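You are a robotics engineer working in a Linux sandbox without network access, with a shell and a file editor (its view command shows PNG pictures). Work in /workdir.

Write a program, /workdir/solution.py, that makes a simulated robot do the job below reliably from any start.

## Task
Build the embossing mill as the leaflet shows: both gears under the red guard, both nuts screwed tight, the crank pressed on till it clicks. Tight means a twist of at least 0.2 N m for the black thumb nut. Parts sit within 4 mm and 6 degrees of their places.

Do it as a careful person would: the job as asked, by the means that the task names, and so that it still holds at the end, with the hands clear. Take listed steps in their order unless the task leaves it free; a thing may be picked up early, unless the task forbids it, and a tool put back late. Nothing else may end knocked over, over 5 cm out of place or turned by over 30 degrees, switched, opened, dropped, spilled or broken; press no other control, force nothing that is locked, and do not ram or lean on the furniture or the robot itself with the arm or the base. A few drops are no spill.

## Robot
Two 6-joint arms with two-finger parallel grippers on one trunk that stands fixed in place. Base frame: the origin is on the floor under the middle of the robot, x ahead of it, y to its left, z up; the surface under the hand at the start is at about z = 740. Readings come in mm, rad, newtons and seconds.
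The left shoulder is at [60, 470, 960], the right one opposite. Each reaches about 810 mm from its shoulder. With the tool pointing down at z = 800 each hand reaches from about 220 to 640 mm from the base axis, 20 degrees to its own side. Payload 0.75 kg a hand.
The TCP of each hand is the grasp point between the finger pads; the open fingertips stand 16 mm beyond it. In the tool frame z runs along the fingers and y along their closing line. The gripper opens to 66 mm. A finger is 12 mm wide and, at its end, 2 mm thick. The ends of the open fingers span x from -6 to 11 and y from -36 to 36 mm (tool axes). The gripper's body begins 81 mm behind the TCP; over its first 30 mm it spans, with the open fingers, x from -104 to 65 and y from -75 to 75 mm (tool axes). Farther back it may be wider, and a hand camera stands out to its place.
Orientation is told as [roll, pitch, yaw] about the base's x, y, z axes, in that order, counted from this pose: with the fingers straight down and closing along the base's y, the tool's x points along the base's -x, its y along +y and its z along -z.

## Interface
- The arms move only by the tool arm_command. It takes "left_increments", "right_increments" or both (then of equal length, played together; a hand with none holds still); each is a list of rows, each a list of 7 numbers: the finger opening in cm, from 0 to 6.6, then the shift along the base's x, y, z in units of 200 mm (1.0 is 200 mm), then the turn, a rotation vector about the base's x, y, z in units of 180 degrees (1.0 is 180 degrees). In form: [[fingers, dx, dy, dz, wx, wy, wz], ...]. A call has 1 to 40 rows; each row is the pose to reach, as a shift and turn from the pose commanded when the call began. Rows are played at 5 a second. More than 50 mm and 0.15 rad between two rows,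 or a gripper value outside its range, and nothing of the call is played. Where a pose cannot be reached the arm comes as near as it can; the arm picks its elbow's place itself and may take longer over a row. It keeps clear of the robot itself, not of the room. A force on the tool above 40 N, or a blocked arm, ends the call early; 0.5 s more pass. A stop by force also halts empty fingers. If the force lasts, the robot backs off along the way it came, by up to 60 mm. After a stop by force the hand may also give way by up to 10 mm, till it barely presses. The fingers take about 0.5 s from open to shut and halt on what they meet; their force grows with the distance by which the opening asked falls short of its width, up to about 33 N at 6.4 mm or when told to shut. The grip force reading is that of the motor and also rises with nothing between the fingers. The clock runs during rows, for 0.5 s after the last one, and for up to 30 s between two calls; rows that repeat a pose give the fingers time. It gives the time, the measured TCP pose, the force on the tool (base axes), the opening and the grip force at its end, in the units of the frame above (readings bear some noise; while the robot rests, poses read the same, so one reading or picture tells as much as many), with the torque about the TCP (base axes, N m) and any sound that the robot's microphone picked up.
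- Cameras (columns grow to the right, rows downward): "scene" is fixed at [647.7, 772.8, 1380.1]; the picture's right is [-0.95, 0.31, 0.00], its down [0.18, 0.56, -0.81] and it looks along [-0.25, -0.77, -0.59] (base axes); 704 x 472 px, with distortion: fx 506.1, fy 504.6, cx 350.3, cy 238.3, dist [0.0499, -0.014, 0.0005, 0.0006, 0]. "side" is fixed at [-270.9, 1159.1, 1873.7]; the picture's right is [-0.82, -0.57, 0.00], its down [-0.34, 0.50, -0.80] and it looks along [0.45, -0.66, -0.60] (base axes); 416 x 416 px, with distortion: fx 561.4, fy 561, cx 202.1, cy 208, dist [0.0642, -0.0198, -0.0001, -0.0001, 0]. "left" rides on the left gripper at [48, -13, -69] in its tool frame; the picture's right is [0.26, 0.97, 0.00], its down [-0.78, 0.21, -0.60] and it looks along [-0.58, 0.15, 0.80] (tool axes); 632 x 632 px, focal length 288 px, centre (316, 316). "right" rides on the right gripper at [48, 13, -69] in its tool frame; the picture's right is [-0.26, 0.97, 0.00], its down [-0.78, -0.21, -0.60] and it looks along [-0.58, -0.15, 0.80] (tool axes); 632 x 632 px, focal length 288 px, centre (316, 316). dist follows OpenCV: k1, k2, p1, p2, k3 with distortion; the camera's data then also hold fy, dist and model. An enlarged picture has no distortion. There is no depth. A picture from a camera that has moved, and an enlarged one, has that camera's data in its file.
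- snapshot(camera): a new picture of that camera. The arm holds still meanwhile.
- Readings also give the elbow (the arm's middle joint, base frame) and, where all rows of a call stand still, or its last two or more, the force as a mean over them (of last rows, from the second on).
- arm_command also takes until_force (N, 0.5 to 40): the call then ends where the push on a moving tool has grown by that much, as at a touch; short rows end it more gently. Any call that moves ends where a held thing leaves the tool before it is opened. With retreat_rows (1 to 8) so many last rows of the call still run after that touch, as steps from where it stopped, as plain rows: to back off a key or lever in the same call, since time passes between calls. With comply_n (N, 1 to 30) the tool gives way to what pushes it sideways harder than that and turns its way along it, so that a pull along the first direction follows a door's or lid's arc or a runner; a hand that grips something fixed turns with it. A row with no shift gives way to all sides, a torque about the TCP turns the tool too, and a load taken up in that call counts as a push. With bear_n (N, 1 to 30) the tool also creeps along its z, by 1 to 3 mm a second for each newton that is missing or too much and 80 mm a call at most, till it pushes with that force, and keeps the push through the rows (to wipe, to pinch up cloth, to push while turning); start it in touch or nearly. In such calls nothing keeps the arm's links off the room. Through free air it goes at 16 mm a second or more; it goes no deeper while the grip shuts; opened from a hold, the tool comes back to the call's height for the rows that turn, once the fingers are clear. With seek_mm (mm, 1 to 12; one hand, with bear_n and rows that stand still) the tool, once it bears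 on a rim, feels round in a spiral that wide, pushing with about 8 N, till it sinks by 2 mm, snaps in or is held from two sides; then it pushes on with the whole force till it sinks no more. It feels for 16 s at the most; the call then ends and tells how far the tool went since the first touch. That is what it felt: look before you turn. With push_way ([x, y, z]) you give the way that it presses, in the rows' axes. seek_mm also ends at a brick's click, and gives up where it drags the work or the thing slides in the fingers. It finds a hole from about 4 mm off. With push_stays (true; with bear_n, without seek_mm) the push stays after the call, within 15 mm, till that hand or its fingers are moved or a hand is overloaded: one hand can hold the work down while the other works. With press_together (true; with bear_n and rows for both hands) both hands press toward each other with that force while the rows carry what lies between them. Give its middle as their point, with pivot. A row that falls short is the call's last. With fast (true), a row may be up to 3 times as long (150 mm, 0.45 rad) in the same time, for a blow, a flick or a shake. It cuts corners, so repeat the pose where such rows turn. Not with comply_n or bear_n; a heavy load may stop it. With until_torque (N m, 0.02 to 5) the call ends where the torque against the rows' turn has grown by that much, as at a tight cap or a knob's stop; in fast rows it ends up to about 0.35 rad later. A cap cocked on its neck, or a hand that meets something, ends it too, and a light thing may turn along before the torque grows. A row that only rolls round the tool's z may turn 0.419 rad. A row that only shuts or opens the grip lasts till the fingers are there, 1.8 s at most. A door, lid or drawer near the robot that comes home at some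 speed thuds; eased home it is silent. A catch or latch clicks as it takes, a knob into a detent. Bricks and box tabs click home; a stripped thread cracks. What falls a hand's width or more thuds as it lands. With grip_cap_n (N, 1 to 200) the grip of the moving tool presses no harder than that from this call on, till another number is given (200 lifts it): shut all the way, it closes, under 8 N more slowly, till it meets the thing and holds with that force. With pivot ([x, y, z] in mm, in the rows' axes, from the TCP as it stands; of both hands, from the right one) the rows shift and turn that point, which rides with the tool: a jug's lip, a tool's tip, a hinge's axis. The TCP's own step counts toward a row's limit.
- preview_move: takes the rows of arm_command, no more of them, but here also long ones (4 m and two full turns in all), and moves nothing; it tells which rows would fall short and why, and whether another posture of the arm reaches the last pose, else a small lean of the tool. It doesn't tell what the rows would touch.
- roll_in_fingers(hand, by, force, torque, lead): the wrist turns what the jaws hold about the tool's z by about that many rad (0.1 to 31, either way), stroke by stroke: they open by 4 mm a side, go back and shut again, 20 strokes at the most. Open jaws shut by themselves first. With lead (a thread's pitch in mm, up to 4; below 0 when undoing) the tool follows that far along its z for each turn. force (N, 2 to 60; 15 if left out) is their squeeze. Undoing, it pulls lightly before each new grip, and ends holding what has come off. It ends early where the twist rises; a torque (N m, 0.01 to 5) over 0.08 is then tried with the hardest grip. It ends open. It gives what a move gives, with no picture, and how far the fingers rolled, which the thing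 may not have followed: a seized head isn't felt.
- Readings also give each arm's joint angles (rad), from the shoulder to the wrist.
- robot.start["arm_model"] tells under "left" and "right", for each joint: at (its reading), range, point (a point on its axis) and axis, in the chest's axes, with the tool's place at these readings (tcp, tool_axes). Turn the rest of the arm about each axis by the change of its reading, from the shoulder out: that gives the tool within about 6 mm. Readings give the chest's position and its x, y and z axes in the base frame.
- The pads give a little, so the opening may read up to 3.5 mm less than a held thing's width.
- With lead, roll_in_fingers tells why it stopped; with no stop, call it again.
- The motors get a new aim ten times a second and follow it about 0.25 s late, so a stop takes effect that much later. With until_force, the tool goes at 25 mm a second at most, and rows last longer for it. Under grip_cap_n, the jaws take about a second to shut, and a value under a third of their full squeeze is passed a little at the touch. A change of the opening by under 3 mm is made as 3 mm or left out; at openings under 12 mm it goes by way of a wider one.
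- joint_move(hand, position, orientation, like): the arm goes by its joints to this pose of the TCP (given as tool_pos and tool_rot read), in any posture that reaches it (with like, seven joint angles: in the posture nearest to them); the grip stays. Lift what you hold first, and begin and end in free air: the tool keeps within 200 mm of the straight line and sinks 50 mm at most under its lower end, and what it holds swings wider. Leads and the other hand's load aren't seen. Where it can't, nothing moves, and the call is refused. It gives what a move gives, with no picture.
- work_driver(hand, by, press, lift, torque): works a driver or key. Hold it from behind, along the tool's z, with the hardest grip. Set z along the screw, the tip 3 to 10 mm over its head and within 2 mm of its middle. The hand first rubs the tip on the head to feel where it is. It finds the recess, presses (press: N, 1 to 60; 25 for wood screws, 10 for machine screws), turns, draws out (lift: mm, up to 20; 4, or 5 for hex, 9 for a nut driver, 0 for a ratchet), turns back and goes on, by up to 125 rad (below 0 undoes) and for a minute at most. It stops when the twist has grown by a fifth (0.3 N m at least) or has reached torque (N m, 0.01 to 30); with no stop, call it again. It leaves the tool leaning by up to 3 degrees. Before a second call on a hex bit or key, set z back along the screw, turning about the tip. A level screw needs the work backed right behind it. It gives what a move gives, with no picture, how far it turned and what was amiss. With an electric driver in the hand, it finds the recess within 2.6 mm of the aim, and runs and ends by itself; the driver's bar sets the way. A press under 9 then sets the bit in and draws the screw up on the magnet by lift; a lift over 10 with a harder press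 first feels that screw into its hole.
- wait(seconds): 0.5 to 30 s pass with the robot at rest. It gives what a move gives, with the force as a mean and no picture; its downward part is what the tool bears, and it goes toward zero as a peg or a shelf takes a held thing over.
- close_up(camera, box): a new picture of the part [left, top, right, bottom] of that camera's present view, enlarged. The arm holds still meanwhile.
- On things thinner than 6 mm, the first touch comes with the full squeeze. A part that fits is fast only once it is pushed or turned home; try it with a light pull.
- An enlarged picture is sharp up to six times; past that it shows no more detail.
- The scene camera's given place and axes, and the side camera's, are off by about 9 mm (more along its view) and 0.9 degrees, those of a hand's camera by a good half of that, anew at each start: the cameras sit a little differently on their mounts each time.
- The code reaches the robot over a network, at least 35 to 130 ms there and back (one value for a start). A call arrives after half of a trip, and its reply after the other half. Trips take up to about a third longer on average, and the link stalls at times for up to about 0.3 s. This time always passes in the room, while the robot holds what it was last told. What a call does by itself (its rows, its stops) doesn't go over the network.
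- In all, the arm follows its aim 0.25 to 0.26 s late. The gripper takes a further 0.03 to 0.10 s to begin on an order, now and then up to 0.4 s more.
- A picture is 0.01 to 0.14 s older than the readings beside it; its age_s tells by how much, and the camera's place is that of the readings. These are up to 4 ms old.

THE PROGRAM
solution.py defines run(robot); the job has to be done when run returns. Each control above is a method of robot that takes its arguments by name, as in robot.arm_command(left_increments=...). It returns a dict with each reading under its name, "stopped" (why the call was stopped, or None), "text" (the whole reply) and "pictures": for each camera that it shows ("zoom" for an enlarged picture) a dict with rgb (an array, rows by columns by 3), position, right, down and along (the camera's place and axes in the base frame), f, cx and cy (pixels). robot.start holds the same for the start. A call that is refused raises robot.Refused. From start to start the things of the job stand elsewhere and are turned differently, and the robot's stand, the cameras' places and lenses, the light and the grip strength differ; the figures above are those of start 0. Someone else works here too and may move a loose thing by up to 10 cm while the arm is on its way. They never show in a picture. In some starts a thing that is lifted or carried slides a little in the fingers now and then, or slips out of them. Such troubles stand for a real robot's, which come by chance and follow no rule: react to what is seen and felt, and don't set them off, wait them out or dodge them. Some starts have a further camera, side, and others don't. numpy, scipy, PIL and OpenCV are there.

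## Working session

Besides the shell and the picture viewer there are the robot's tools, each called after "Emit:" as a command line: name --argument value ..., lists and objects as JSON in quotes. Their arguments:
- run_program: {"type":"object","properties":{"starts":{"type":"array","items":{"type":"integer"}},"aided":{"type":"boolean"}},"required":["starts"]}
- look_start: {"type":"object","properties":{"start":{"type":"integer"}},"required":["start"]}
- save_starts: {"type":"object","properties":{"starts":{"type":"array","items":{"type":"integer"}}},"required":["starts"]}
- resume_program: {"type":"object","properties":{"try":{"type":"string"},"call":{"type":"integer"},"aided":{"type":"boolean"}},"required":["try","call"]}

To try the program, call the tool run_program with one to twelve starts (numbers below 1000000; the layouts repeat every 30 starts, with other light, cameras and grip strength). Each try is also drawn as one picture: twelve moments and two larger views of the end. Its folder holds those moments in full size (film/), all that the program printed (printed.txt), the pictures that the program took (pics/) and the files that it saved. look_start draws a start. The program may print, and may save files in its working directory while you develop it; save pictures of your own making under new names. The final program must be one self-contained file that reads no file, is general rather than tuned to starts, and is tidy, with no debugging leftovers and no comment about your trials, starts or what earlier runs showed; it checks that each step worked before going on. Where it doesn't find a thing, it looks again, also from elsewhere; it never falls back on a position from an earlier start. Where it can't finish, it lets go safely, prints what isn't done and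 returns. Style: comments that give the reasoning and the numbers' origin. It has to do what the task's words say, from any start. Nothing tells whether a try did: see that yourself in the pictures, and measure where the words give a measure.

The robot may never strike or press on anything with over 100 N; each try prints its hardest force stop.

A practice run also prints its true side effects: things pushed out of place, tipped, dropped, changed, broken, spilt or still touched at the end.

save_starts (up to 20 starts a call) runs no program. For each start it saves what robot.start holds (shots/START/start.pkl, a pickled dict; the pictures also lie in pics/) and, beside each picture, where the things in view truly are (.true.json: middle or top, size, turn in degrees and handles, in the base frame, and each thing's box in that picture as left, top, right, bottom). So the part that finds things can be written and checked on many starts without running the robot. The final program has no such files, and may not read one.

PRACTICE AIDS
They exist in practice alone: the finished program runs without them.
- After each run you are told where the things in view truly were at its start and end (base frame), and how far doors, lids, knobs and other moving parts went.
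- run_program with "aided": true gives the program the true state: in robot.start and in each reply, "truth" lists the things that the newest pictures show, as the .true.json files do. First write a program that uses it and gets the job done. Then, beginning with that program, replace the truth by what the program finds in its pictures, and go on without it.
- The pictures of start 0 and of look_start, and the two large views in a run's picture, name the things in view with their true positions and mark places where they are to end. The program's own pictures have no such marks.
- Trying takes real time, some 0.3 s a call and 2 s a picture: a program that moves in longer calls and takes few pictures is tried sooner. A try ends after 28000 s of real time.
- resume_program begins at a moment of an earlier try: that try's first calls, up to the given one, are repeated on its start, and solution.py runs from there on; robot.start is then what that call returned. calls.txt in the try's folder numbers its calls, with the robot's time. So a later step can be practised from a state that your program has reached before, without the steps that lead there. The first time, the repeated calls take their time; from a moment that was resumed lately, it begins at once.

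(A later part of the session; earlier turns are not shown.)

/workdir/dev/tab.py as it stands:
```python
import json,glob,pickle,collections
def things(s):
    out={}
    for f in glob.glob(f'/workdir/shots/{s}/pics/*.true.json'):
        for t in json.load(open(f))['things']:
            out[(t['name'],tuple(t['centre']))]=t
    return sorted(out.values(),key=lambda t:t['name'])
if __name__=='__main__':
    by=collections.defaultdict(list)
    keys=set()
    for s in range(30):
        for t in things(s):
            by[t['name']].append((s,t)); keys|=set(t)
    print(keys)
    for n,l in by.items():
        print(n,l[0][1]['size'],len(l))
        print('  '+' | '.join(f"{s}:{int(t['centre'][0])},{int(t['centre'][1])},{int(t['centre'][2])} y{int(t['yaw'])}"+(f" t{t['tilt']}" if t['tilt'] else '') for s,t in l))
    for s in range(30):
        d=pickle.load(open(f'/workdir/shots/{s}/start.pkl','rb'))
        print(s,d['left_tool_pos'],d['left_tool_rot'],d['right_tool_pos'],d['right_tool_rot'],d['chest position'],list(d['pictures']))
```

View /tmp/a.png

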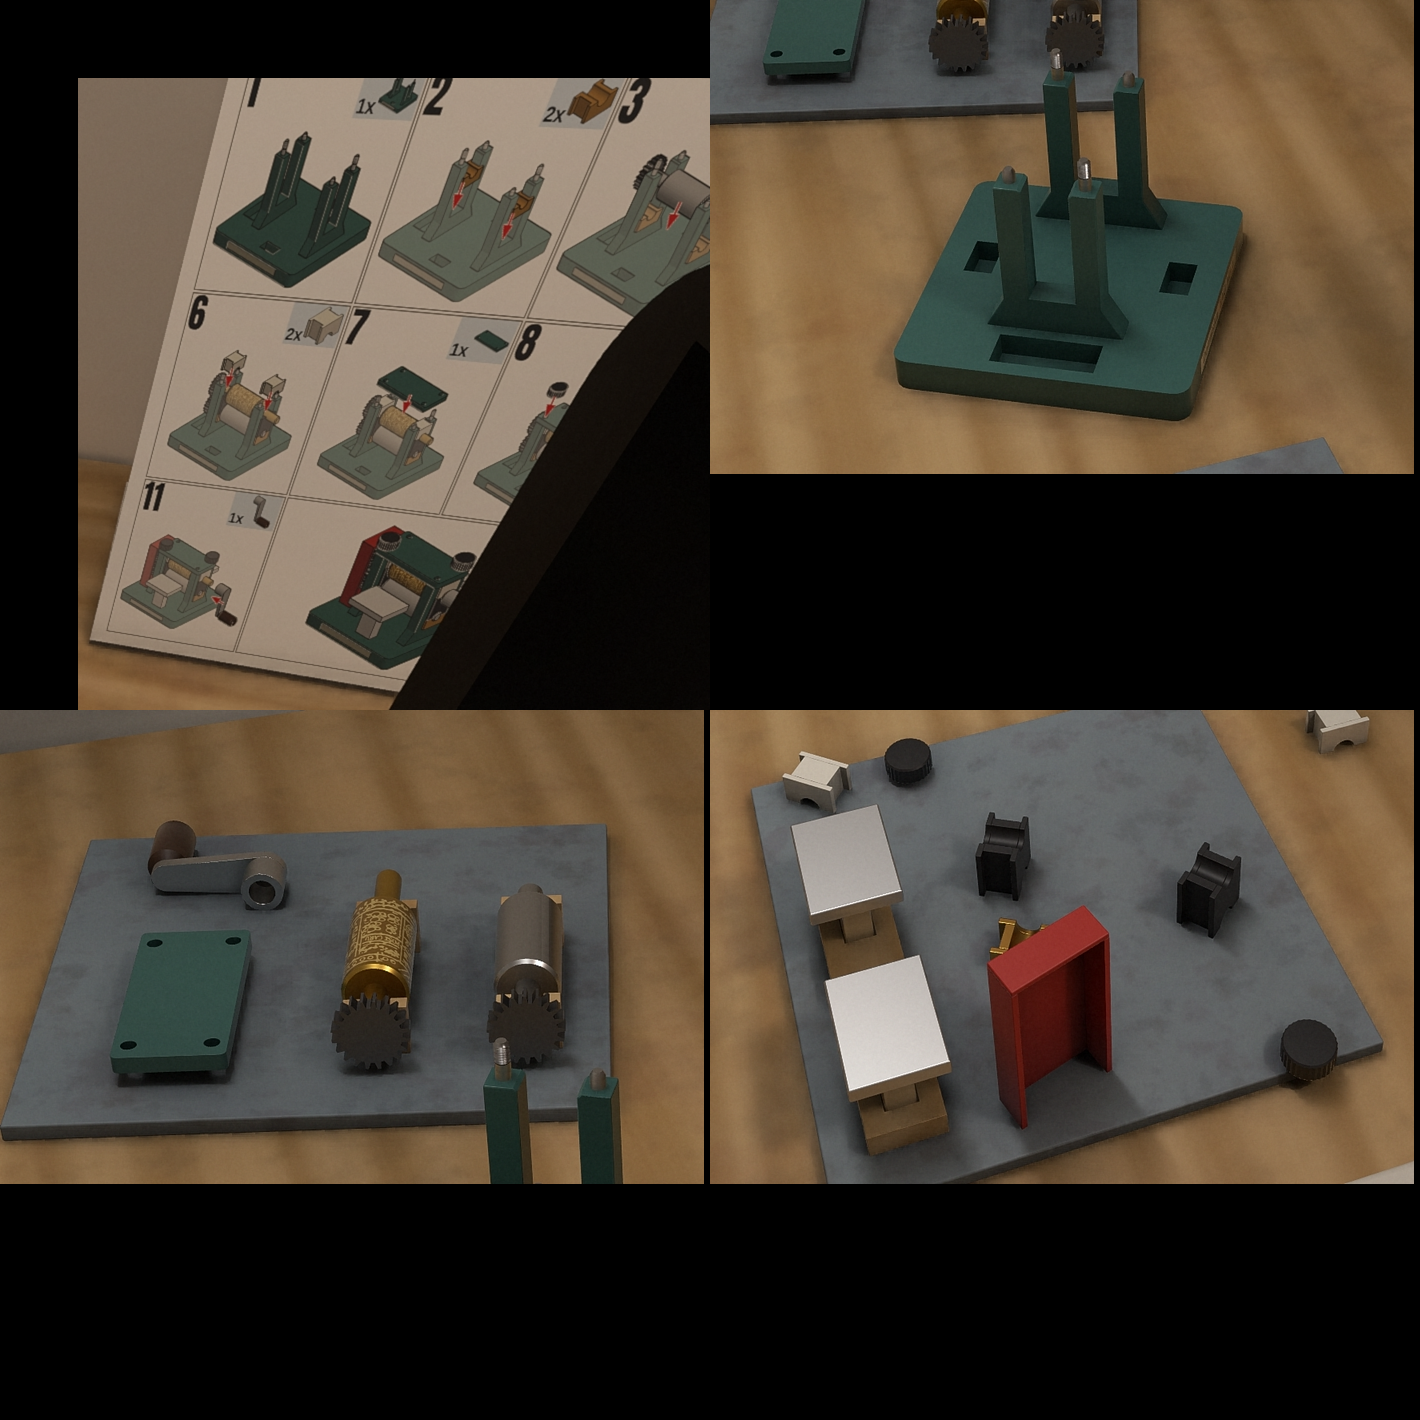

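Emit:
look_start --start 12

```text
clock: 0.0
left_tool_pos: [278.7, 82.7, 1054.7]
left_tool_rot: [0.01, 0.005, 0.0]
left_wrist_force: [-0.5, 0.3, 0.9]
left_wrist_torque: [-0.03, 0.02, -0.02]
left_finger_gap: 66.0
left_gripper_force: 0.1
left_joint angles: [1.058, 0.311, 0.0, 1.168, 0.0, 1.674, 1.058]
left_elbow: [133.1, 341.0, 1226.9]
right_tool_pos: [266.4, -114.1, 1070.7]
right_tool_rot: [-0.009, 0.007, 0.004]
right_wrist_force: [0.7, 0.3, 0.6]
right_wrist_torque: [-0.02, -0.04, 0.0]
right_finger_gap: 66.0
right_gripper_force: 0.1
right_joint angles: [1.044, 0.188, 0.0, 1.293, 0.002, 1.67, 1.038]
right_elbow: [118.2, -370.9, 1243.8]
chest position: [0.0, 0.0, 960.0]
chest axes: [[1.0, 0.0004, 0.0], [-0.0004, 1.0, 0.0], [0.0, 0.0, 1.0]]
pictures: runs/004_start12/pics/000_scene.png, runs/004_start12/pics/000_right.png, runs/004_start12/pics/000_left.png, runs/004_start12/pics/000_side.png
```

View /workdir/runs/003_start0/film.png

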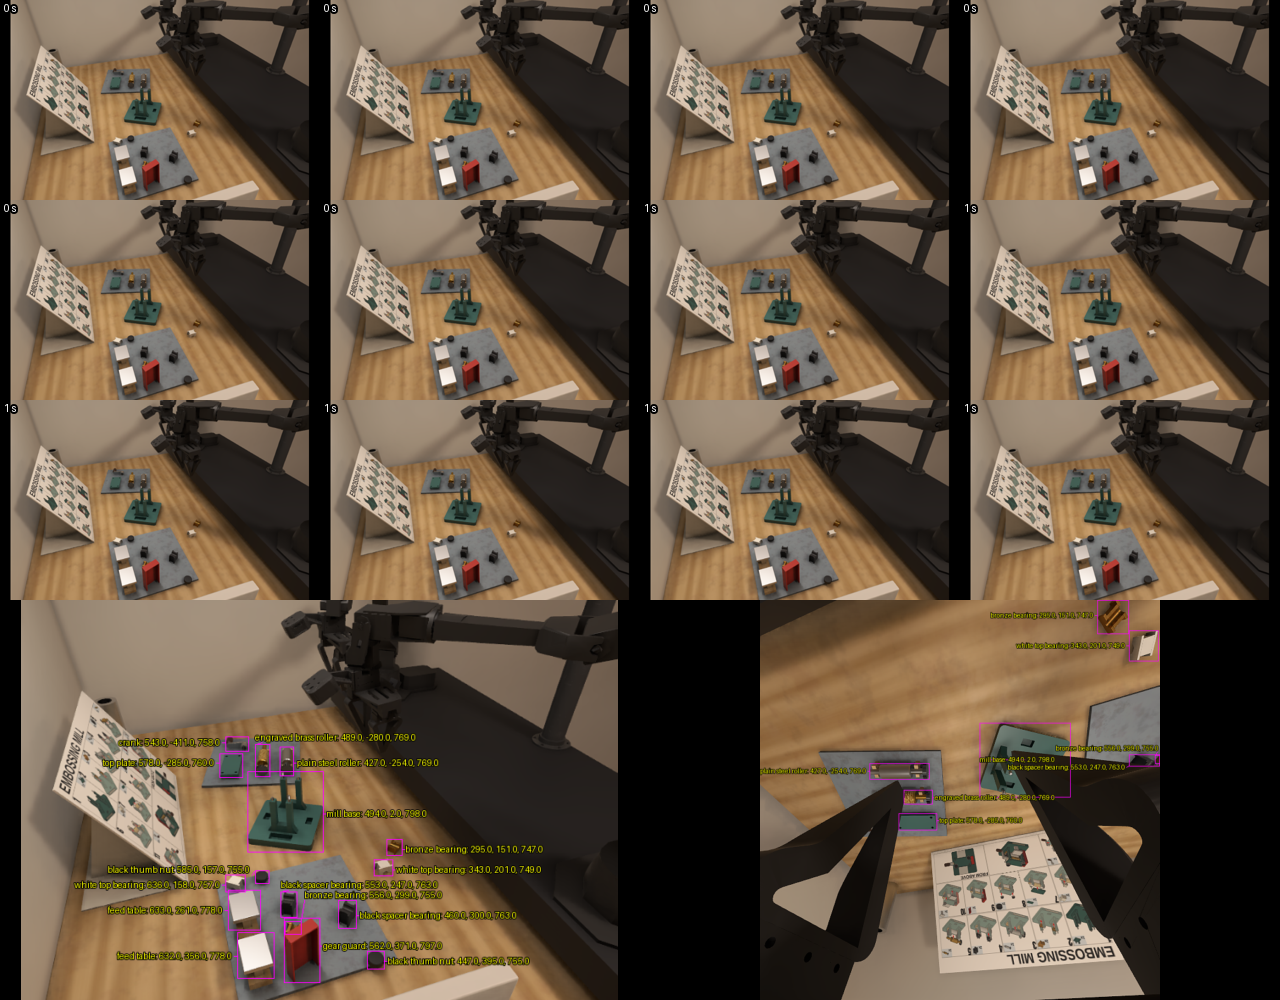

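```bash
cd /workdir; cat > solution.py <<'E'
import numpy as np, cv2, time, os, pickle, sys
from scipy.spatial.transform import Rotation as Rot
R0=np.diag([-1.,1,-1])
def pose(p,R):
    T=np.eye(4);T[:3,:3]=R;T[:3,3]=p;return T
def read(r,h): return pose(r[h+'_tool_pos'],Rot.from_euler('xyz',r[h+'_tool_rot']).as_matrix()@R0)
def run(robot):
    print(os.getcwd(),os.cpu_count(),os.path.exists('/workdir/dev/tab.py'),sys.version)
    t=time.time(); a=np.random.rand(1000,1000); a@a; print('mm',time.time()-t)
    log=[]
    cmd={h:read(robot.start,h) for h in ('left','right')}
    def go(h,T,g=6.6,hold=0,**k):
        C=cmd[h]; d=T[:3,3]-C[:3,3]; w=Rot.from_matrix(T[:3,:3]@C[:3,:3].T).as_rotvec()
        n=int(max(np.linalg.norm(d)/40,np.linalg.norm(w)/.12))+1
        rows=[[g,*(d*i/n/200),*(w*i/n/np.pi)] for i in range(1,n+1)]; rows+=rows[-1:]*hold
        t=time.time()
        r=robot.arm_command(**{h+'_increments':rows},**k); cmd[h]=T.copy()
        log.append(dict(h=h,cmd=T.copy(),n=len(rows),dt=time.time()-t,r={k:v for k,v in r.items() if k not in('pictures','truth')}))
        E=read(r,h)
        print(len(rows),'%.2f'%(time.time()-t),r['clock'],np.round(T[:3,3],1),np.round(E[:3,3]-T[:3,3],1),np.round(np.degrees(Rot.from_matrix(E[:3,:3]@T[:3,:3].T).as_rotvec()),2),r[h+'_wrist_force'],r['stopped'])
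        return r
    h='left'
    P=np.array([350,100,900.])
    go(h,pose(P,R0))
    for ax in range(3):
        for d in [1,2,3,4,5,6,8,10,9,8,7,6,5,4,3,2,0]:
            p=P.copy();p[ax]+=d; go(h,pose(p,R0))
    r=robot.wait(seconds=2); print(r['text'])
    rng=np.random.default_rng(0)
    for i in range(40):
        p=np.array([rng.uniform(280,450),rng.uniform(80,350),rng.uniform(900,980)])
        R=Rot.from_rotvec([0,0,rng.uniform(-1.5,1.5)]).as_matrix()@Rot.from_rotvec([rng.uniform(-.3,.3),rng.uniform(-.4,.4),0]).as_matrix()@R0
        go(h,pose(p,R))
        go(h,pose(p,R),hold=2)
    t=time.time(); r=robot.snapshot(camera='left'); print('snap',time.time()-t)
    t=time.time(); r=robot.close_up(camera='left',box=[200,100,400,300]); print('zoom',time.time()-t)
    t=time.time(); r=robot.snapshot(camera='scene'); print('snap',time.time()-t)
    print(robot.preview_move(left_increments=[[6.6,2,0,0,0,0,0]])['text'])
    pickle.dump(dict(log=log,start={k:v for k,v in robot.start.items() if k!='pictures'}),open('log.pkl','wb'))
E
```

```text
(no output)
```

Emit:
run_program --starts '[0]'

```text
start 0: the program ran to its end; ended at 193 s after 137 calls; force stops 0; side effects: none; picture: runs/005_start0/film.png
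truly, at the start (base frame, mm): mill base middle [494.0, 2.0, 798.0], turned -119.0 degrees; bronze bearing middle [295.0, 151.0, 747.0], turned -53.0 degrees; bronze bearing middle [556.0, 299.0, 755.0], turned 61.0 degrees; black spacer bearing middle [460.0, 300.0, 763.0], turned -48.0 degrees; black spacer bearing middle [553.0, 247.0, 763.0], turned 152.0 degrees; white top bearing middle [343.0, 201.0, 749.0], turned -89.0 degrees; white top bearing middle [636.0, 158.0, 757.0], turned -129.0 degrees; plain steel roller middle [427.0, -254.0, 769.0], turned 165.0 degrees; engraved brass roller middle [489.0, -280.0, 769.0], turned 165.0 degrees; top plate middle [578.0, -285.0, 760.0], turned -105.0 degrees; feed table middle [632.0, 356.0, 778.0], turned -89.0 degrees; feed table middle [633.0, 261.0, 778.0], turned -89.0 degrees; gear guard middle [562.0, 371.0, 797.0], turned 109.0 degrees; black thumb nut middle [447.0, 395.0, 755.0], turned -108.0 degrees; black thumb nut middle [585.0, 157.0, 755.0], turned -58.0 degrees; crank middle [543.0, -411.0, 758.0], turned -15.0 degrees
truly, at the end (base frame, mm): mill base middle [494.0, 2.0, 798.0], turned -119.0 degrees; bronze bearing middle [295.0, 151.0, 747.0], turned -53.0 degrees; bronze bearing middle [556.0, 299.0, 755.0], turned 61.0 degrees; black spacer bearing middle [460.0, 300.0, 763.0], turned -48.0 degrees; black spacer bearing middle [553.0, 247.0, 763.0], turned 152.0 degrees; white top bearing middle [343.0, 201.0, 749.0], turned -89.0 degrees; white top bearing middle [636.0, 158.0, 757.0], turned -129.0 degrees; plain steel roller middle [427.0, -254.0, 769.0], turned 165.0 degrees; engraved brass roller middle [489.0, -280.0, 769.0], turned 165.0 degrees; top plate middle [578.0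, -285.0, 760.0], turned -105.0 degrees; feed table middle [632.0, 356.0, 778.0], turned -89.0 degrees; feed table middle [633.0, 261.0, 778.0], turned -89.0 degrees; gear guard middle [562.0, 371.0, 797.0], turned 109.0 degrees; black thumb nut middle [447.0, 395.0, 755.0], turned -108.0 degrees; black thumb nut middle [585.0, 157.0, 755.0], turned -58.0 degrees; crank middle [543.0, -411.0, 758.0], turned -15.0 degrees
75  1.51  0.  ] [11.9, -5.0, -1.0] None
18 5.38 155.9 [429.8 217.9 927.5] [-1.3  2.9  2.6] [ 1.12 -0.2  -0.44] [-12.9, 10.8, -2.9] None
3 1.48 157.1 [429.8 217.9 927.5] [-1.1  2.4  3.1] [ 1.06 -0.2  -0.21] [-8.7, 8.6, -1.8] None
5 2.14 158.7 [429.6 299.3 953.4] [-2.1  0.9 -3.1] [ 1.27  0.14 -0.23] [-9.4, 2.9, -5.8] None
3 1.90 159.8 [429.6 299.3 953.4] [-2.2  0.6 -2.5] [ 1.1   0.16 -0.23] [-8.3, 1.9, -6.3] None
9 3.11 162.2 [426.3 146.7 911.3] [-3.2  3.6  2. ] [0.13 0.24 0.15] [-11.2, 12.7, -1.4] None
3 1.47 163.4 [426.3 146.7 911.3] [-2.6  3.3  2. ] [ 0.39 -0.01 -0.23] [-10.5, 11.4, -0.8] None
5 2.37 164.9 [347.2 325.8 944.9] [ 0.9 -2.8 -0.9] [ 0.14  0.05 -0.07] [10.6, -4.5, -0.2] None
3 1.51 166.1 [347.2 325.8 944.9] [-0.4 -1.5 -0.5] [-0.24  0.14  0.17] [11.6, -5.3, -0.5] None
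6 2.52 167.9 [369.  104.  978.6] [-3.4  4.4  0.2] [-0.   -0.34  0.5 ] [-11.2, 8.8, -3.4] None
3 2.12 169.0 [369.  104.  978.6] [-2.6  2.9  0.8] [-0.02 -0.23  0.62] [-11.8, 10.4, -4.1] None
11 3.38 171.8 [446.3 239.3 925.6] [-0.7 -1.2 -9.1] [-0.13  2.49 -0.13] [12.7, -7.7, -0.5] None
3 1.64 173.0 [446.3 239.3 925.6] [-0.8 -0.9 -9.2] [-0.16  2.33 -0.1 ] [12.3, -7.5, 0.4] None
5 1.83 174.5 [378.2 242.6 977. ] [-1.3  1.  -0.1] [-0.47  1.5   0.72] [-9.3, 8.1, -4.5] None
3 1.69 175.7 [378.2 242.6 977. ] [-1.6  1.5  0.4] [-0.38  1.64  0.35] [-8.4, 7.5, -5.0] None
17 4.29 179.7 [310.1 184.8 905. ] [-0.   1.5 -2. ] [0.99 0.23 0.02] [8.2, -9.5, 0.2] None
3 2.17 180.8 [310.1 184.8 905. ] [-0.1  1.5 -2.1] [0.99 0.23 0.14] [7.8, -9.2, 0.2] None
5 1.36 182.4 [428.5 207.5 973. ] [-3.  -0.4  0.8] [-0.07 -0.39 -0.64] [-12.3, 11.0, -4.1] None
3 1.51 183.6 [428.5 207.5 973. ] [-2.1 -0.6  1.7] [ 0.05 -0.35 -0.37] [-13.1, 11.7, -4.2] None
5 1.96 185.2 [292.5  99.  969.5] [ 2.2 -0.7 -7.9] [ 1.69 -0.02  0.01] [7.1, -15.9, 2.6] None
3 1.45 186.3 [292.5  99.  969.5] [ 1.8 -0.7 -7.9] [ 1.74 -0.13 -0.11] [7.8, -14.2, 2.5] None
6 2.26 188.1 [394.5 165.9 956.9] [-2.1  1.5  2.2] [-0.52 -0.33  0.59] [-12.7, 10.8, -4.6] None
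3 1.39 189.2 [394.5 165.9 956.9] [-1.2  1.3  2. ] [-0.56 -0.21  0.2 ] [-13.7, 10.3, -3.8] None
9 2.87 191.6 [295.8 236.3 915.8] [ 0.7 -0.6 -0.2] [ 1.12 -0.04 -0.43] [10.9, -7.2, 0.2] None
3 0.81 192.8 [295.8 236.3 915.8] [-0.3 -0.1 -0.6] [ 1.12 -0.04 -0.37] [9.7, -7.2, -0.3] None
snap 0.9743373394012451
zoom 0.7391161918640137
snap 1.038459300994873
left hand would fall short: row 1 (row 1: the arm is stretched; short by 117.0 mm and 0.0 rad; no clear posture reaches the last pose from here)
```

```bash
cd /workdir; ls runs/*; head -90 runs/005_start0/printed.txt; tail -8 runs/005_start0/printed.txt
```

```text
runs/003_start0:
calls.txt
film
film.png
pics
printed.txt
solution.py

runs/004_start12:
pics

runs/005_start0:
calls.txt
film
film.png
log.pkl
pics
printed.txt
solution.py
/workdir/runs/005_start0 2 True 3.13.15 (main, Aug  5 2026, 12:25:43) [GCC 15.3.0]
mm 0.05033254623413086
3 1.66 1.3 [350. 100. 900.] [-0.7 -1.6  8.8] [-0.57 -0.52 -0.12] [3.7, -2.6, 5.0] None
1 0.95 2.0 [351. 100. 900.] [-1.6 -1.7  7.3] [-0.57 -0.52 -0.12] [1.1, -0.7, 4.6] None
1 1.08 2.8 [352. 100. 900.] [-1.8 -0.8  6.8] [-0.57 -0.51 -0.17] [0.6, -1.6, 4.8] None
1 1.20 3.6 [353. 100. 900.] [-2.1 -0.2  6.5] [-0.46 -0.51 -0.17] [0.0, -0.8, 3.4] None
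1 1.09 4.3 [354. 100. 900.] [-2.8  0.4  4.8] [-0.4  -0.34 -0.17] [-5.3, 4.9, 1.8] None
1 1.12 5.1 [355. 100. 900.] [-2.8  1.4  3.6] [-0.29 -0.29 -0.12] [-6.6, 7.7, 0.1] None
1 1.96 5.9 [356. 100. 900.] [-3.4  1.7  3.4] [-0.29 -0.17 -0.12] [-8.6, 9.6, -2.4] None
1 1.03 6.6 [358. 100. 900.] [-2.9  1.9  1.8] [-0.17 -0.17 -0.11] [-11.1, 12.9, -1.8] None
1 1.11 7.4 [360. 100. 900.] [-3.6  2.2  2.1] [-0.29 -0.17 -0.12] [-11.4, 12.2, -2.1] None
1 1.07 8.2 [359. 100. 900.] [-1.8  2.1  2.3] [-0.29 -0.17 -0.12] [-7.4, 9.0, -1.6] None
1 1.10 8.9 [358. 100. 900.] [-0.7  2.   2.4] [-0.29 -0.17 -0.12] [-4.2, 4.4, 0.0] None
1 1.08 9.7 [357. 100. 900.] [0.2 1.8 2.4] [-0.29 -0.17 -0.12] [-1.6, 3.7, 0.6] None
1 0.95 10.5 [356. 100. 900.] [1.1 1.8 2.3] [-0.17 -0.17 -0.11] [4.6, -4.9, 1.5] None
1 2.07 11.3 [355. 100. 900.] [0.6 1.3 2.1] [-0.17 -0.17 -0.11] [6.0, -6.8, 3.4] None
1 1.33 12.0 [354. 100. 900.] [1.3 1.3 1.8] [-0.17 -0.11 -0.11] [5.5, -5.7, 3.4] None
1 0.94 12.8 [353. 100. 900.] [0.7 1.6 0.6] [ 0.    0.   -0.11] [6.6, -6.9, 3.5] None
1 1.14 13.6 [352. 100. 900.] [ 0.5  1.8 -0.8] [ 0.11  0.11 -0.11] [6.2, -8.0, 3.9] None
1 1.00 14.3 [350. 100. 900.] [ 0.3  1.7 -2.8] [ 0.29  0.23 -0.12] [7.3, -8.7, 1.1] None
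1 1.22 15.1 [350. 101. 900.] [-1.   1.6 -4.5] [ 0.46  0.4  -0.17] [7.6, -8.9, 1.4] None
1 1.07 15.9 [350. 102. 900.] [-1.1  0.7 -4.6] [ 0.46  0.4  -0.17] [8.6, -10.2, 1.8] None
1 1.82 16.6 [350. 103. 900.] [-1.8  0.4 -6.2] [ 0.57  0.52 -0.12] [8.9, -11.5, 0.6] None
1 1.10 17.4 [350. 104. 900.] [-2.7  0.5 -7.6] [ 0.69  0.57 -0.18] [9.6, -13.2, 0.7] None
1 1.02 18.2 [350. 105. 900.] [-2.2 -0.3 -7.9] [ 0.69  0.57 -0.12] [9.8, -12.9, 0.2] None
1 1.04 18.9 [350. 106. 900.] [ -2.3   1.4 -10.2] [ 0.92  0.8  -0.12] [10.8, -15.1, 0.4] None
1 1.05 19.7 [350. 108. 900.] [ -2.5   1.  -10.3] [ 1.03  0.8  -0.12] [11.0, -14.4, -1.5] None
1 1.01 20.5 [350. 110. 900.] [ -2.2   1.  -10.5] [ 1.03  0.8  -0.12] [10.5, -13.9, -0.3] None
1 0.97 21.2 [350. 109. 900.] [ -2.4   2.4 -10.6] [ 1.03  0.8  -0.12] [10.3, -14.6, -0.7] None
1 1.86 22.0 [350. 108. 900.] [ -2.4   3.4 -10.5] [ 1.03  0.8  -0.12] [3.6, -5.4, -3.8] None
1 1.26 22.8 [350. 107. 900.] [ -2.4   4.3 -10.3] [ 1.03  0.8  -0.12] [1.9, -1.5, -3.8] None
1 1.06 23.6 [350. 106. 900.] [ -2.7   4.9 -10.1] [ 0.92  0.8  -0.12] [-0.7, 1.7, -4.6] None
1 1.06 24.4 [350. 105. 900.] [-2.7  5.3 -9.5] [ 0.92  0.69 -0.12] [-3.6, 4.9, -5.1] None
1 0.98 25.2 [350. 104. 900.] [-3.   5.3 -8.7] [ 0.8   0.69 -0.12] [-3.2, 5.3, -5.6] None
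1 1.04 26.0 [350. 103. 900.] [-2.4  4.9 -6.9] [ 0.57  0.52 -0.06] [-5.0, 6.7, -6.0] None
1 1.17 26.7 [350. 102. 900.] [-2.3  4.6 -5.5] [ 0.52  0.4  -0.06] [-5.3, 8.0, -3.8] None
1 2.15 27.5 [350. 100. 900.] [-2.2  4.3 -3.1] [ 0.29  0.17 -0.06] [-7.2, 9.9, -4.0] None
1 1.16 28.3 [350. 100. 901.] [-2.3  4.  -3.8] [ 0.17  0.17 -0.06] [-5.9, 8.7, -3.8] None
1 1.02 29.0 [350. 100. 902.] [-1.8  3.4 -3.2] [ 0.17  0.17 -0.17] [-7.0, 9.0, -3.5] None
1 0.97 29.8 [350. 100. 903.] [-2.1  3.2 -4. ] [ 0.29  0.29 -0.06] [-5.8, 8.4, -4.1] None
1 1.16 30.6 [350. 100. 904.] [-2.2  3.3 -4.2] [ 0.29  0.29 -0.06] [-7.4, 9.2, -4.3] None
1 1.16 31.3 [350. 100. 905.] [-2.3  3.4 -5. ] [ 0.4   0.29 -0.12] [-6.8, 8.3, -4.5] None
1 1.43 32.1 [350. 100. 906.] [-2.6  3.5 -5.4] [ 0.46  0.4  -0.17] [-7.4, 7.9, -4.9] None
1 2.13 32.9 [350. 100. 908.] [-2.3  3.2 -6.2] [ 0.46  0.4  -0.17] [-6.2, 7.7, -5.1] None
1 1.32 33.6 [350. 100. 910.] [-2.3  3.2 -7.5] [ 0.46  0.51 -0.17] [-6.1, 7.9, -5.0] None
1 1.32 34.4 [350. 100. 909.] [-2.3  3.1 -6.2] [ 0.46  0.4  -0.17] [-5.0, 7.1, -5.1] None
1 1.39 35.2 [350. 100. 908.] [-2.2  3.  -5. ] [ 0.46  0.4  -0.17] [-3.6, 5.3, -2.6] None
1 0.87 35.9 [350. 100. 907.] [-2.1  2.6 -3.8] [ 0.46  0.4  -0.17] [0.4, -0.2, 0.0] None
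1 0.89 36.7 [350. 100. 906.] [-2.1  2.5 -2.7] [ 0.4   0.4  -0.17] [1.0, -1.2, -0.9] None
1 0.84 37.5 [350. 100. 905.] [-2.1  2.4 -1.6] [ 0.4   0.4  -0.17] [0.9, -0.2, 0.4] None
1 1.93 38.2 [350. 100. 904.] [-1.6  1.9 -0.9] [ 0.17  0.17 -0.17] [2.4, -1.6, 1.3] None
1 1.02 39.0 [350. 100. 903.] [-1.1  1.2  0.3] [ 0.11  0.11 -0.17] [4.9, -5.6, 2.4] None
1 1.27 39.8 [350. 100. 902.] [-1.   1.1  1.1] [ 0.    0.   -0.17] [3.6, -2.2, 2.0] None
1 1.46 40.5 [350. 100. 900.] [-0.5  0.7  2.5] [-0.17 -0.11 -0.17] [4.3, -6.1, 4.2] None
clock: 43.1
left_tool_pos: [349.2, 101.0, 902.0]
left_tool_rot: [-0.003, -0.002, -0.003]
left_wrist_force: [3.1, -4.2, 3.2]
left_mean force: [3.64, -4.47, 3.04]
left_wrist_torque: [0.19, 0.16, 0.01]
left_finger_gap: 66.0
left_gripper_force: 0.0
left_joint angles: [0.906, 0.457, 0.0, 1.457, 0.002, 1.223, 0.902]
left_elbow: [175.1, 324.1, 1203.1]
right_tool_pos: [340.7, -98.3, 1042.5]
right_tool_rot: [-0.009, 0.006, 0.0]
right_wrist_force: [-0.3, 0.8, 0.1]
right_mean force: [0.37, 0.52, 0.02]
right_wrist_torque: [0.0, 0.02, -0.01]
right_finger_gap: 66.0
right_gripper_force: 0.1
right_joint angles: [0.925, 0.391, 0.0, 1.087, 0.0, 1.674, 0.923]
right_elbow: [162.0, -335.0, 1214.9]
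chest position: [0.1, -0.0, 959.8]
chest axes: [[1.0, 0.0, 0.0], [0.0, 1.0, 0.0], [0.0, 0.0, 1.0]]
13 4.98 46.2 [388.3 152.8 903.3] [-0.6  0.9  2. ] [-0.03  1.64  0.79] [6.8, -7.3, 2.8] None
3 1.47 47.4 [388.3 152.8 903.3] [-0.4  1.2  1.4] [0.17 1.51 0.33] [6.6, -6.9, 2.8] None
23 6.82 52.6 [383.1 277.  943.5] [-0.4 -0.7 -5.3] [ 1.71  0.65 -0.99] [12.2, -10.9, -0.4] None
3 2.21 53.8 [383.1 277.  943.5] [-0.6 -0.3 -5.4] [ 1.83  0.67 -0.85] [11.1, -9.6, -0.5] None
19 6.71 58.2 [425.8  89.1 958.4] [0.3 2.5 1. ] [-0.23  0.95  0.34] [-14.7, 17.3, -5.5] None
3 2.36 59.4 [425.8  89.1 958.4] [0.4 2.2 1.1] [-0.22  1.03  0.06] [-14.2, 16.8, -5.9] None
4 2.34 60.9 [331.  194.1 902.3] [-1.1  1.8 -3.8] [0.47 1.98 0.15] [9.7, -10.8, -1.8] None
3 1.58 62.0 [331.  194.1 902.3] [-2.2  2.4 -4. ] [ 0.37  1.93 -0.08] [9.1, -11.6, -0.1] None
22 6.87 67.0 [384.6 183.6 979.8] [-2.7  1.7 -7. ] [ 2.15  1.   -0.66] [-5.3, 3.1, -4.3] None
3 2.60 68.2 [384.6 183.6 979.8] [-2.2  1.3 -6.6] [ 2.13  0.83 -0.47] [-3.4, 3.1, -3.2] None
7 3.08 70.1 [397.  185.  910.8] [0.7 0.1 8. ] [-0.34 -0.79  0.32] [2.1, -2.4, 5.6] None
3 1.54 71.3 [397.  185.  910.8] [ 0.1 -0.   7. ] [-0.19 -0.89 -0.01] [3.1, -3.3, 4.7] None
10 3.71 73.9 [362.6 320.2 974.7] [ 1.8 -1.7 -0. ] [-0.56  0.85 -0.25] [10.5, -6.6, 1.3] None
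3 2.45 75.0 [362.6 320.2 974.7] [ 1.3 -0.9  0.1] [-0.61  1.01 -0.38] [10.2, -5.2, -0.2] None
14 4.78 78.6 [381.  171.2 931.3] [-2.9  4.4  2.7] [ 1.1  -0.21 -0.12] [-9.8, 9.2, -1.2] None
6 2.26 188.1 [394.5 165.9 956.9] [-2.1  1.5  2.2] [-0.52 -0.33  0.59] [-12.7, 10.8, -4.6] None
3 1.39 189.2 [394.5 165.9 956.9] [-1.2  1.3  2. ] [-0.56 -0.21  0.2 ] [-13.7, 10.3, -3.8] None
9 2.87 191.6 [295.8 236.3 915.8] [ 0.7 -0.6 -0.2] [ 1.12 -0.04 -0.43] [10.9, -7.2, 0.2] None
3 0.81 192.8 [295.8 236.3 915.8] [-0.3 -0.1 -0.6] [ 1.12 -0.04 -0.37] [9.7, -7.2, -0.3] None
snap 0.9743373394012451
zoom 0.7391161918640137
snap 1.038459300994873
left hand would fall short: row 1 (row 1: the arm is stretched; short by 117.0 mm and 0.0 rad; no clear posture reaches the last pose from here)
```

```bash
cd /workdir; cat > dev/kin.py <<'E'
import numpy as np
from scipy.spatial.transform import Rotation as Rot
R0=np.diag([-1.,1,-1])
def pose(p,R):
    T=np.eye(4);T[:3,:3]=R;T[:3,3]=p;return T
def read(r,h): return pose(r[h+'_tool_pos'],Rot.from_euler('xyz',r[h+'_tool_rot']).as_matrix()@R0)
J=[0,1,3,4,5,6]
def rv(v): return Rot.from_rotvec(v).as_matrix()
class Arm:
    def __init__(s,start,h):
        m=start['arm_model'][h]
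        s.at=np.array(m['at'])[J]; s.pt=np.array(m['point'])[J]+[0,0,960]; a=np.array(m['axis'])[J]; s.ax=a/np.linalg.norm(a,axis=1)[:,None]
        s.rng=np.array(m['range'])[J]
        s.T=pose(np.array(m['tcp'])+[0,0,960],Rot.from_matrix(np.array(m['tool_axes']).T).as_matrix())
    def fk(s,q,jac=False):
        T=np.eye(4);A=[];P=[]
        for i in range(6):
            A.append(T[:3,:3]@s.ax[i]);P.append(T[:3,:3]@s.pt[i]+T[:3,3])
            R=rv(s.ax[i]*(q[i]-s.at[i])); T=T@pose(s.pt[i]-R@s.pt[i],R)
        T=T@s.T
        if jac: return T,np.array([np.r_[np.cross(a,T[:3,3]-p),a] for a,p in zip(A,P)]).T
        return T
    def ik(s,T,q):
        q=np.array(q,float)
        for i in range(20):
            C,Jm=s.fk(q,True)
            e=np.r_[T[:3,3]-C[:3,3],Rot.from_matrix(T[:3,:3]@C[:3,:3].T).as_rotvec()]
            q+=np.linalg.solve(Jm,e)
        return q
E
cat > /tmp/a.py <<'E'
import sys; sys.path.insert(0,'/workdir/dev')
from kin import *; import pickle
np.set_printoptions(suppress=True,linewidth=200,precision=1)
d=pickle.load(open('/workdir/runs/005_start0/log.pkl','rb'))
A=Arm(d['start'],'left'); pq=None
for k,l in enumerate(d['log']):
    q=np.array(l['r']['left_joint angles'])[J]; T,Jm=A.fk(q,True); M=read(l['r'],'left')
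    qc=A.ik(l['cmd'],q)
    Jm[:3]/=1000
    tau=Jm.T@np.r_[l['r']['left_wrist_force'],l['r']['left_wrist_torque']]
    if pq is not None and (k<30 or 52<k<84): print(k,'dcmd',(qc-pq)*1000,'err',(q-qc)*1000,'tau*10',tau*10,'fk',M[:3,3]-T[:3,3])
    pq=qc
# zero pose
for h in('left','right'):
  A=Arm(d['start'],h);T,Jm=A.fk(np.zeros(6),True); np.set_printoptions(precision=3);print(T,'\n',Jm)
E
python3 /tmp/a.py
```

```text
1 dcmd [-1.7  2.  -3.3 -0.   1.3 -1.7] err [  4.8 -15.3   1.4  -0.7   2.    2.8] tau*10 [ -2.  -19.6 -14.1  -1.4   0.2  -0.1] fk [ 0.  -0.3  0.5]
2 dcmd [-1.7  2.  -3.3 -0.   1.3 -1.7] err [  5.5 -17.3   4.7  -0.7   0.6   2.5] tau*10 [  2.7 -19.4 -14.5   0.1   0.7  -0.3] fk [ 0.5  0.3 -0. ]
3 dcmd [-1.7  2.  -3.4 -0.   1.3 -1.7] err [  3.1 -19.3   9.1  -0.7  -2.7   1.2] tau*10 [  2.3 -13.9  -9.2   0.5   1.1  -0. ] fk [-0.4 -0.2 -0. ]
4 dcmd [-1.7  2.  -3.4 -0.   1.4 -1.7] err [  4.8 -17.4  12.5  -0.7  -4.1   0.8] tau*10 [ 5.3 -4.5 16.2  1.3 14.2 -0. ] fk [0.1 0.2 0.1]
5 dcmd [-1.7  2.  -3.4 -0.   1.4 -1.7] err [  3.4 -18.4  15.9  -0.7  -5.4   0.5] tau*10 [ 1.7  5.2 30.   0.3 20.2  0.1] fk [-0.   0.3 -0.6]
6 dcmd [-1.7  2.  -3.4 -0.   1.4 -1.6] err [  3.1 -18.4  19.3  -0.7  -6.8   0.1] tau*10 [ 3.5 16.4 43.1  0.8 23.5  0.1] fk [-0.3 -0.1  0.2]
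7 dcmd [-3.3  4.1 -6.9 -0.   2.8 -3.3] err [  2.4 -15.5  21.1  -0.7  -9.6   0.4] tau*10 [ 2.8 16.  53.6  0.6 31.5  0. ] fk [ 0.1 -0.2  0.4]
8 dcmd [-3.3  4.1 -6.9 -0.   2.8 -3.3] err [  2.6 -19.7  25.1  -0.7 -10.4   1.7] tau*10 [ 5.7 15.8 52.   1.9 29.6  0. ] fk [-0.1 -0.4 -0.1]
9 dcmd [ 1.6 -2.1  3.5  0.  -1.4  1.6] err [  1.  -15.6  17.6  -0.7  -8.   -2. ] tau*10 [ 0.8 11.3 36.3 -0.3 20.3 -0.3] fk [ 0.2  0.2 -0.1]
10 dcmd [ 1.6 -2.1  3.5  0.  -1.4  1.6] err [ -0.6 -13.5  14.1  -0.7  -6.6  -3.6] tau*10 [ 2.6  1.9 16.5  0.2 10.5 -0.2] fk [ 0.3  0.1 -0. ]
11 dcmd [ 1.6 -2.1  3.4  0.  -1.4  1.6] err [ -2.3 -11.5  10.7  -0.7  -5.2  -5.2] tau*10 [-4.7 -2.2  8.3 -2.7  6.2 -0.4] fk [ 0.2 -0.1 -0. ]
12 dcmd [ 1.6 -2.   3.4  0.  -1.4  1.6] err [-3.9 -9.4  7.3 -0.7 -3.8 -4.9] tau*10 [ -2.   -9.9 -23.2  -1.7 -12.3  -0.4] fk [ 0.1 -0.1 -0.1]
13 dcmd [ 1.7 -2.   3.4  0.  -1.4  1.6] err [-2.6 -6.4  3.9 -0.7 -2.4 -4.5] tau*10 [ -1.4 -19.  -34.4  -1.6 -15.8  -0.6] fk [-0.3  0.2  0.2]
14 dcmd [ 1.7 -2.   3.4  0.  -1.4  1.7] err [-4.2 -4.4  2.5 -0.7 -1.1 -6.2] tau*10 [ -2.7 -18.  -30.5  -1.9 -13.   -0.7] fk [-0.2 -0.2  0.4]
15 dcmd [ 1.7 -2.   3.4  0.  -1.4  1.7] err [-3.9 -2.3  2.1 -0.7  0.3 -4.8] tau*10 [ -3.6 -19.1 -35.3  -2.  -15.9  -0.4] fk [-0.5 -0.   0.1]
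16 dcmd [ 1.7 -2.   3.4  0.  -1.3  1.7] err [-3.5 -0.3  2.7 -0.7  0.6 -6.5] tau*10 [  1.  -20.7 -37.7  -0.2 -16.4  -0.4] fk [-0.3 -0.  -0.2]
17 dcmd [ 3.3 -4.   6.7  0.  -2.7  3.3] err [-3.9  3.7  3.  -0.7 -0.7 -5.8] tau*10 [ -1.3  -8.4 -33.6  -1.  -18.8  -0.3] fk [-0.6 -0.3 -0.2]
18 dcmd [-1.3 -2.5  4.2 -0.  -1.7 -1.3] err [-0.6  6.2  5.8 -0.7 -2.  -2.5] tau*10 [ -1.7 -10.5 -36.   -1.5 -19.7  -0.5] fk [-0.2 -0.   0. ]
19 dcmd [-1.3 -2.5  4.2 -0.  -1.7 -1.3] err [ 0.8  8.8  3.6 -0.7 -0.3 -1.2] tau*10 [ -2.  -13.8 -42.5  -1.4 -23.3  -0.1] fk [ 0.1 -0.4  0.5]
20 dcmd [-1.3 -2.5  4.2 -0.  -1.7 -1.3] err [ 2.1 10.3  4.4 -0.7 -2.6  0.1] tau*10 [  0.9  -9.  -42.9  -0.6 -25.7  -0.3] fk [-0.2 -0.2 -0.2]
21 dcmd [-1.3 -2.5  4.2 -0.  -1.7 -1.3] err [ 3.4 12.8  5.2 -0.7 -3.   1.4] tau*10 [  2.3 -10.5 -48.4   0.7 -28.8   0.6] fk [-0.4 -0.  -0.2]
22 dcmd [-1.3 -2.5  4.2 -0.  -1.7 -1.3] err [ 2.7 15.3  3.  -0.7 -2.3  0.8] tau*10 [  1.5  -7.9 -46.5   0.  -28.3  -0.1] fk [-0.4 -0.7  0.1]
23 dcmd [-1.3 -2.5  4.1 -0.  -1.6 -1.3] err [ 3.1 17.8  7.9 -0.7 -2.7  0.1] tau*10 [  4.2 -11.4 -55.3   1.1 -33.4  -0. ] fk [ 0.6 -0.2  0.3]
24 dcmd [-2.7 -5.   8.2 -0.  -3.3 -2.7] err [ 3.8 20.8  4.6 -0.7 -1.4  0.8] tau*10 [  1.3  -2.3 -48.8   0.4 -32.6   0.3] fk [0.3 0.  0.6]
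25 dcmd [-2.7 -5.   8.2 -0.  -3.2 -2.7] err [ 2.5 20.8  3.5  1.3 -1.2  0.5] tau*10 [  2.3  -7.1 -49.8   0.5 -31.    0. ] fk [0.2 0.2 0. ]
26 dcmd [ 1.4  2.5 -4.1  0.   1.6  1.4] err [ 1.1 18.3  8.5  1.3 -2.8 -0.8] tau*10 [  5.   -5.8 -50.3   1.5 -32.    0. ] fk [0.2 0.3 0.2]
27 dcmd [ 1.4  2.5 -4.1  0.   1.6  1.4] err [-0.2 13.8 12.6  1.3 -4.4 -2.2] tau*10 [  2.6  13.8  -9.    0.7 -12.3   0. ] fk [ 0.2  0.4 -0.6]
28 dcmd [ 1.3  2.5 -4.1  0.   1.6  1.3] err [-1.6 11.3 16.8  1.3 -6.1 -3.5] tau*10 [-2.2 15.7  2.9 -1.6 -5.  -0.3] fk [ 0.2  0.3 -0.4]
29 dcmd [ 1.3  2.5 -4.1  0.   1.6  1.3] err [-2.9  8.8 20.9  1.3 -7.7 -4.9] tau*10 [-1.9 21.  16.7 -1.6  1.9 -0.5] fk [-0.1 -0.1 -0.2]
53 dcmd [ 0.  0. -0.  0.  0. -0.] err [ -8.9   7.1 -17.9  20.5  25.5 -16.7] tau*10 [  0.1 -15.  -30.7  -4.3 -14.    0.7] fk [ 0.1 -0.1  0.4]
54 dcmd [-224.1 -205.2  210.9   52.8  136.5 2501.3] err [ 10.2  21.3  -4.8 -18.4  12.   -3. ] tau*10 [ 11.2  -1.2 -44.5  -3.2 -29.7   0.5] fk [ 0.  -0.7 -0.2]
55 dcmd [-0. -0. -0. -0.  0. -0.] err [ 10.2  21.3  -3.8 -17.4  12.   -3. ] tau*10 [  9.6   0.2 -38.8  -2.8 -26.1  -0.4] fk [ 0.2 -0.3 -0. ]
56 dcmd [  202.4   319.3  -628.8    59.6   -18.5 -2118.6] err [-8.2 -3.  -2.9 16.  10.4 -5.3] tau*10 [-7.2 25.1 58.6  2.9 41.3  0.4] fk [ 0.6  0.4 -0.8]
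57 dcmd [-0.  0.  0.  0. -0. -0.] err [ -8.2   1.   -6.9  16.   12.4 -10.3] tau*10 [-7.2 27.4 58.3  2.5 39.9  0.4] fk [0.4 0.4 0.2]
58 dcmd [ -27.1 -390.5  826.4   80.5 -360.6 -129.1] err [ -9.   14.5  -9.3  20.5  19.  -20.2] tau*10 [  2.5   1.2 -40.8  -2.3 -26.   -0.2] fk [ 0.3  0.4 -0.4]
59 dcmd [ 0.  0. -0.  0.  0.  0.] err [-11.   12.5  -3.3  22.5  15.  -22.2] tau*10 [  5.5  -5.1 -45.4  -0.  -25.5   0.5] fk [-0.3 -0.1  0.2]
60 dcmd [-211.6   31.8 -319.8  301.6  235.1 2275.2] err [ 10.6  18.8  -5.5 -21.1  22.9   4.6] tau*10 [ 6.2 21.  30.8 -0.5 14.9 -0.6] fk [ 0.2  0.1 -0.1]
61 dcmd [ 0. -0.  0.  0. -0.  0.] err [ 10.6  18.8  -6.5 -21.1  20.9   9.6] tau*10 [ 0.5 16.4 23.9 -1.3 12.  -0.4] fk [0.2 0.1 0. ]
62 dcmd [ 121.2   64.6  139.5 -325.7 -243.2 -570. ] err [  0.4 -15.9  -2.   -5.4   6.1   7.5] tau*10 [  1.2 -22.8 -22.4  -0.3  -3.2   0.4] fk [-0.1 -0.4  0.3]
63 dcmd [-0.  0.  0. -0. -0. -0.] err [  4.4 -15.9   2.   -9.4   2.1   7.5] tau*10 [  1.8 -19.1 -23.6  -0.9  -5.6  -0.1] fk [0.2 0.1 0.3]
64 dcmd [ -280.4  -474.    405.6   106.2   -69.  -1411.2] err [ -8.2  13.1 -16.6  19.4  12.2 -19.3] tau*10 [  4.2  -6.1 -43.4   0.9 -28.4   0. ] fk [-0.1  0.1 -0.3]
65 dcmd [ 0.  0.  0.  0. -0.  0.] err [-10.2  11.1 -14.6  20.4  14.2 -25.3] tau*10 [  0.5  -1.1 -36.   -0.9 -26.1  -0. ] fk [ 0.1 -0.  -0.2]
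66 dcmd [ 241.1  334.8 -264.3  105.5 -119.  1794.8] err [  5.7 -14.7   8.7 -22.1  14.2  12.9] tau*10 [-0.3 11.5 48.  -1.1 29.7 -0.1] fk [ 0.1  0.  -0.4]
67 dcmd [-0.  0. -0.  0.  0. -0.] err [  6.7 -12.7   5.7 -24.1  14.2  19.9] tau*10 [-2.7 14.2 46.9 -1.2 25.5  0.1] fk [-0.2  0.1 -0.2]
68 dcmd [   31.4  -623.5   628.2  -337.7  -159.  -1742.2] err [-13.7   4.8 -20.5  32.6  21.2 -35.9] tau*10 [  4.8  -4.6 -38.1  -1.4 -19.5   0.2] fk [-0.2  0.3  0. ]
69 dcmd [ 0.  0.  0.  0. -0.  0.] err [-13.7   3.8 -18.5  32.6  21.2 -35.9] tau*10 [  3.   -2.9 -31.7  -0.2 -16.6   1.2] fk [0.  0.2 0.4]
70 dcmd [ 309.8  740.7 -778.9 -127.2  394.1 1965.9] err [  6.5 -14.8  18.4 -21.2   2.1   4.2] tau*10 [-17.8  12.2  46.6   2.6  25.9  -0.2] fk [-0.2  0.  -0.4]
71 dcmd [-0. -0.  0. -0. -0. -0.] err [  6.5 -12.8  13.4 -18.2   4.1   5.2] tau*10 [-17.1  11.6  44.8   2.3  24.5  -0.3] fk [-0.1  0.3 -0.3]
72 dcmd [ -292.2    17.     33.8   615.8   -89.2 -1162.4] err [  3.6 -17.8  15.6  -9.   -7.7  10.7] tau*10 [ 9.2 10.3 45.8 -0.9 25.4 -0.3] fk [-0.3  0.2  0.1]
73 dcmd [ 0.  0.  0.  0. -0.  0.] err [  3.6 -15.8  12.6  -5.   -4.7   8.7] tau*10 [10.6 14.1 46.2 -0.6 23.8 -0.1] fk [-0.   0.5  0.2]
74 dcmd [ -126.4  -320.1   408.2  -442.3   203.5 -1384.9] err [ -9.9  19.3 -29.6  28.2  29.9 -18.5] tau*10 [  8.9   0.1 -39.3   0.8 -22.3   0.1] fk [-0.4  0.4 -0.4]
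75 dcmd [ 0. -0.  0.  0.  0. -0.] err [ -9.9  19.3 -27.6  23.2  29.9 -18.5] tau*10 [  4.7   0.2 -32.7  -0.7 -19.9   0. ] fk [-0.3  0.4 -0. ]
76 dcmd [-235.8  190.8 -284.9  248.8  229.5  636.4] err [ -6.1 -19.5   8.3  11.4   4.4 -13.9] tau*10 [ 2.6  8.3 43.4  0.3 19.  -0.1] fk [ 0.1 -0.4 -0.1]
77 dcmd [ 0. -0. -0.  0.  0.  0.] err [ -6.1 -15.5   2.3  11.4   6.4  -9.9] tau*10 [ 0.8  4.3 32.5 -0.3 15.4 -0.4] fk [-0.2 -0.1 -0.2]
78 dcmd [ 145.4  320.4 -613.2  100.4   93.8  363. ] err [ -3.5 -12.9  17.5   2.   -7.4  -1.9] tau*10 [ 4.3 18.3 50.9 -2.  30.9 -0.4] fk [-0.1  0.1  0.7]
79 dcmd [-0. -0.  0.  0.  0.  0.] err [ -3.5 -11.9  11.5   6.   -5.4  -1.9] tau*10 [ 2.9 18.9 54.1 -2.9 33.4 -0. ] fk [-0.1  0.3 -0.5]
80 dcmd [ -50.2 -680.1  978.9   50.2 -766.6 1173.5] err [ 10.7  12.1 -15.4 -27.2  21.2  29.6] tau*10 [ -3.6  -4.3 -42.1   0.2 -21.8  -0.2] fk [0.3 0.3 0.2]
81 dcmd [ 0. -0.  0. -0. -0.  0.] err [  8.7  10.1 -14.4 -25.2  19.2  25.6] tau*10 [ -1.   -3.7 -41.3   0.8 -21.3  -0.6] fk [-0.3  0.  -0.2]
82 dcmd [-316.2  621.8 -619.5  108.7  650.5 -497.4] err [  6.9 -31.7  31.1  -4.9 -11.2  10. ] tau*10 [ 6.3 12.2 43.2 -3.  22.3  0.4] fk [-0.   0.1  0.1]
83 dcmd [ 0.  0. -0.  0.  0.  0.] err [  4.9 -28.7  26.1  -4.9  -8.2  10. ] tau*10 [ 7.6  8.1 42.9 -1.8 23.4  0.6] fk [-0.2 -0.4  0.1]
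[[   1.       0.001   -0.001  119.528]
 [  -0.001    1.      -0.     469.94 ]
 [   0.001    0.       1.    1759.754]
 [   0.       0.       0.       1.   ]] 
 [[ -0.06  799.754 499.791  -0.    199.72   -0.03 ]
 [-59.528  -0.036  -0.023   0.053   0.001   0.151]
 [ -0.    -59.528   0.043   0.      0.04    0.   ]
 [  0.      0.      0.     -0.     -0.     -0.   ]
 [  0.      1.      1.      0.      1.      0.   ]
 [ -1.      0.      0.     -1.      0.     -1.   ]]
[[   1.      -0.001   -0.001  119.435]
 [   0.001    1.       0.    -470.063]
 [   0.001   -0.       1.    1759.873]
 [   0.       0.       0.       1.   ]] 
 [[  0.063 799.873 499.832   0.048 199.823   0.05 ]
 [ 59.435   0.06    0.038  -0.063  -0.005  -0.055]
 [ -0.    -59.435   0.098   0.      0.077   0.   ]
 [  0.     -0.     -0.     -0.      0.     -0.   ]
 [  0.      1.      1.     -0.      1.      0.   ]
 [  1.      0.      0.      1.     -0.      1.   ]]
```

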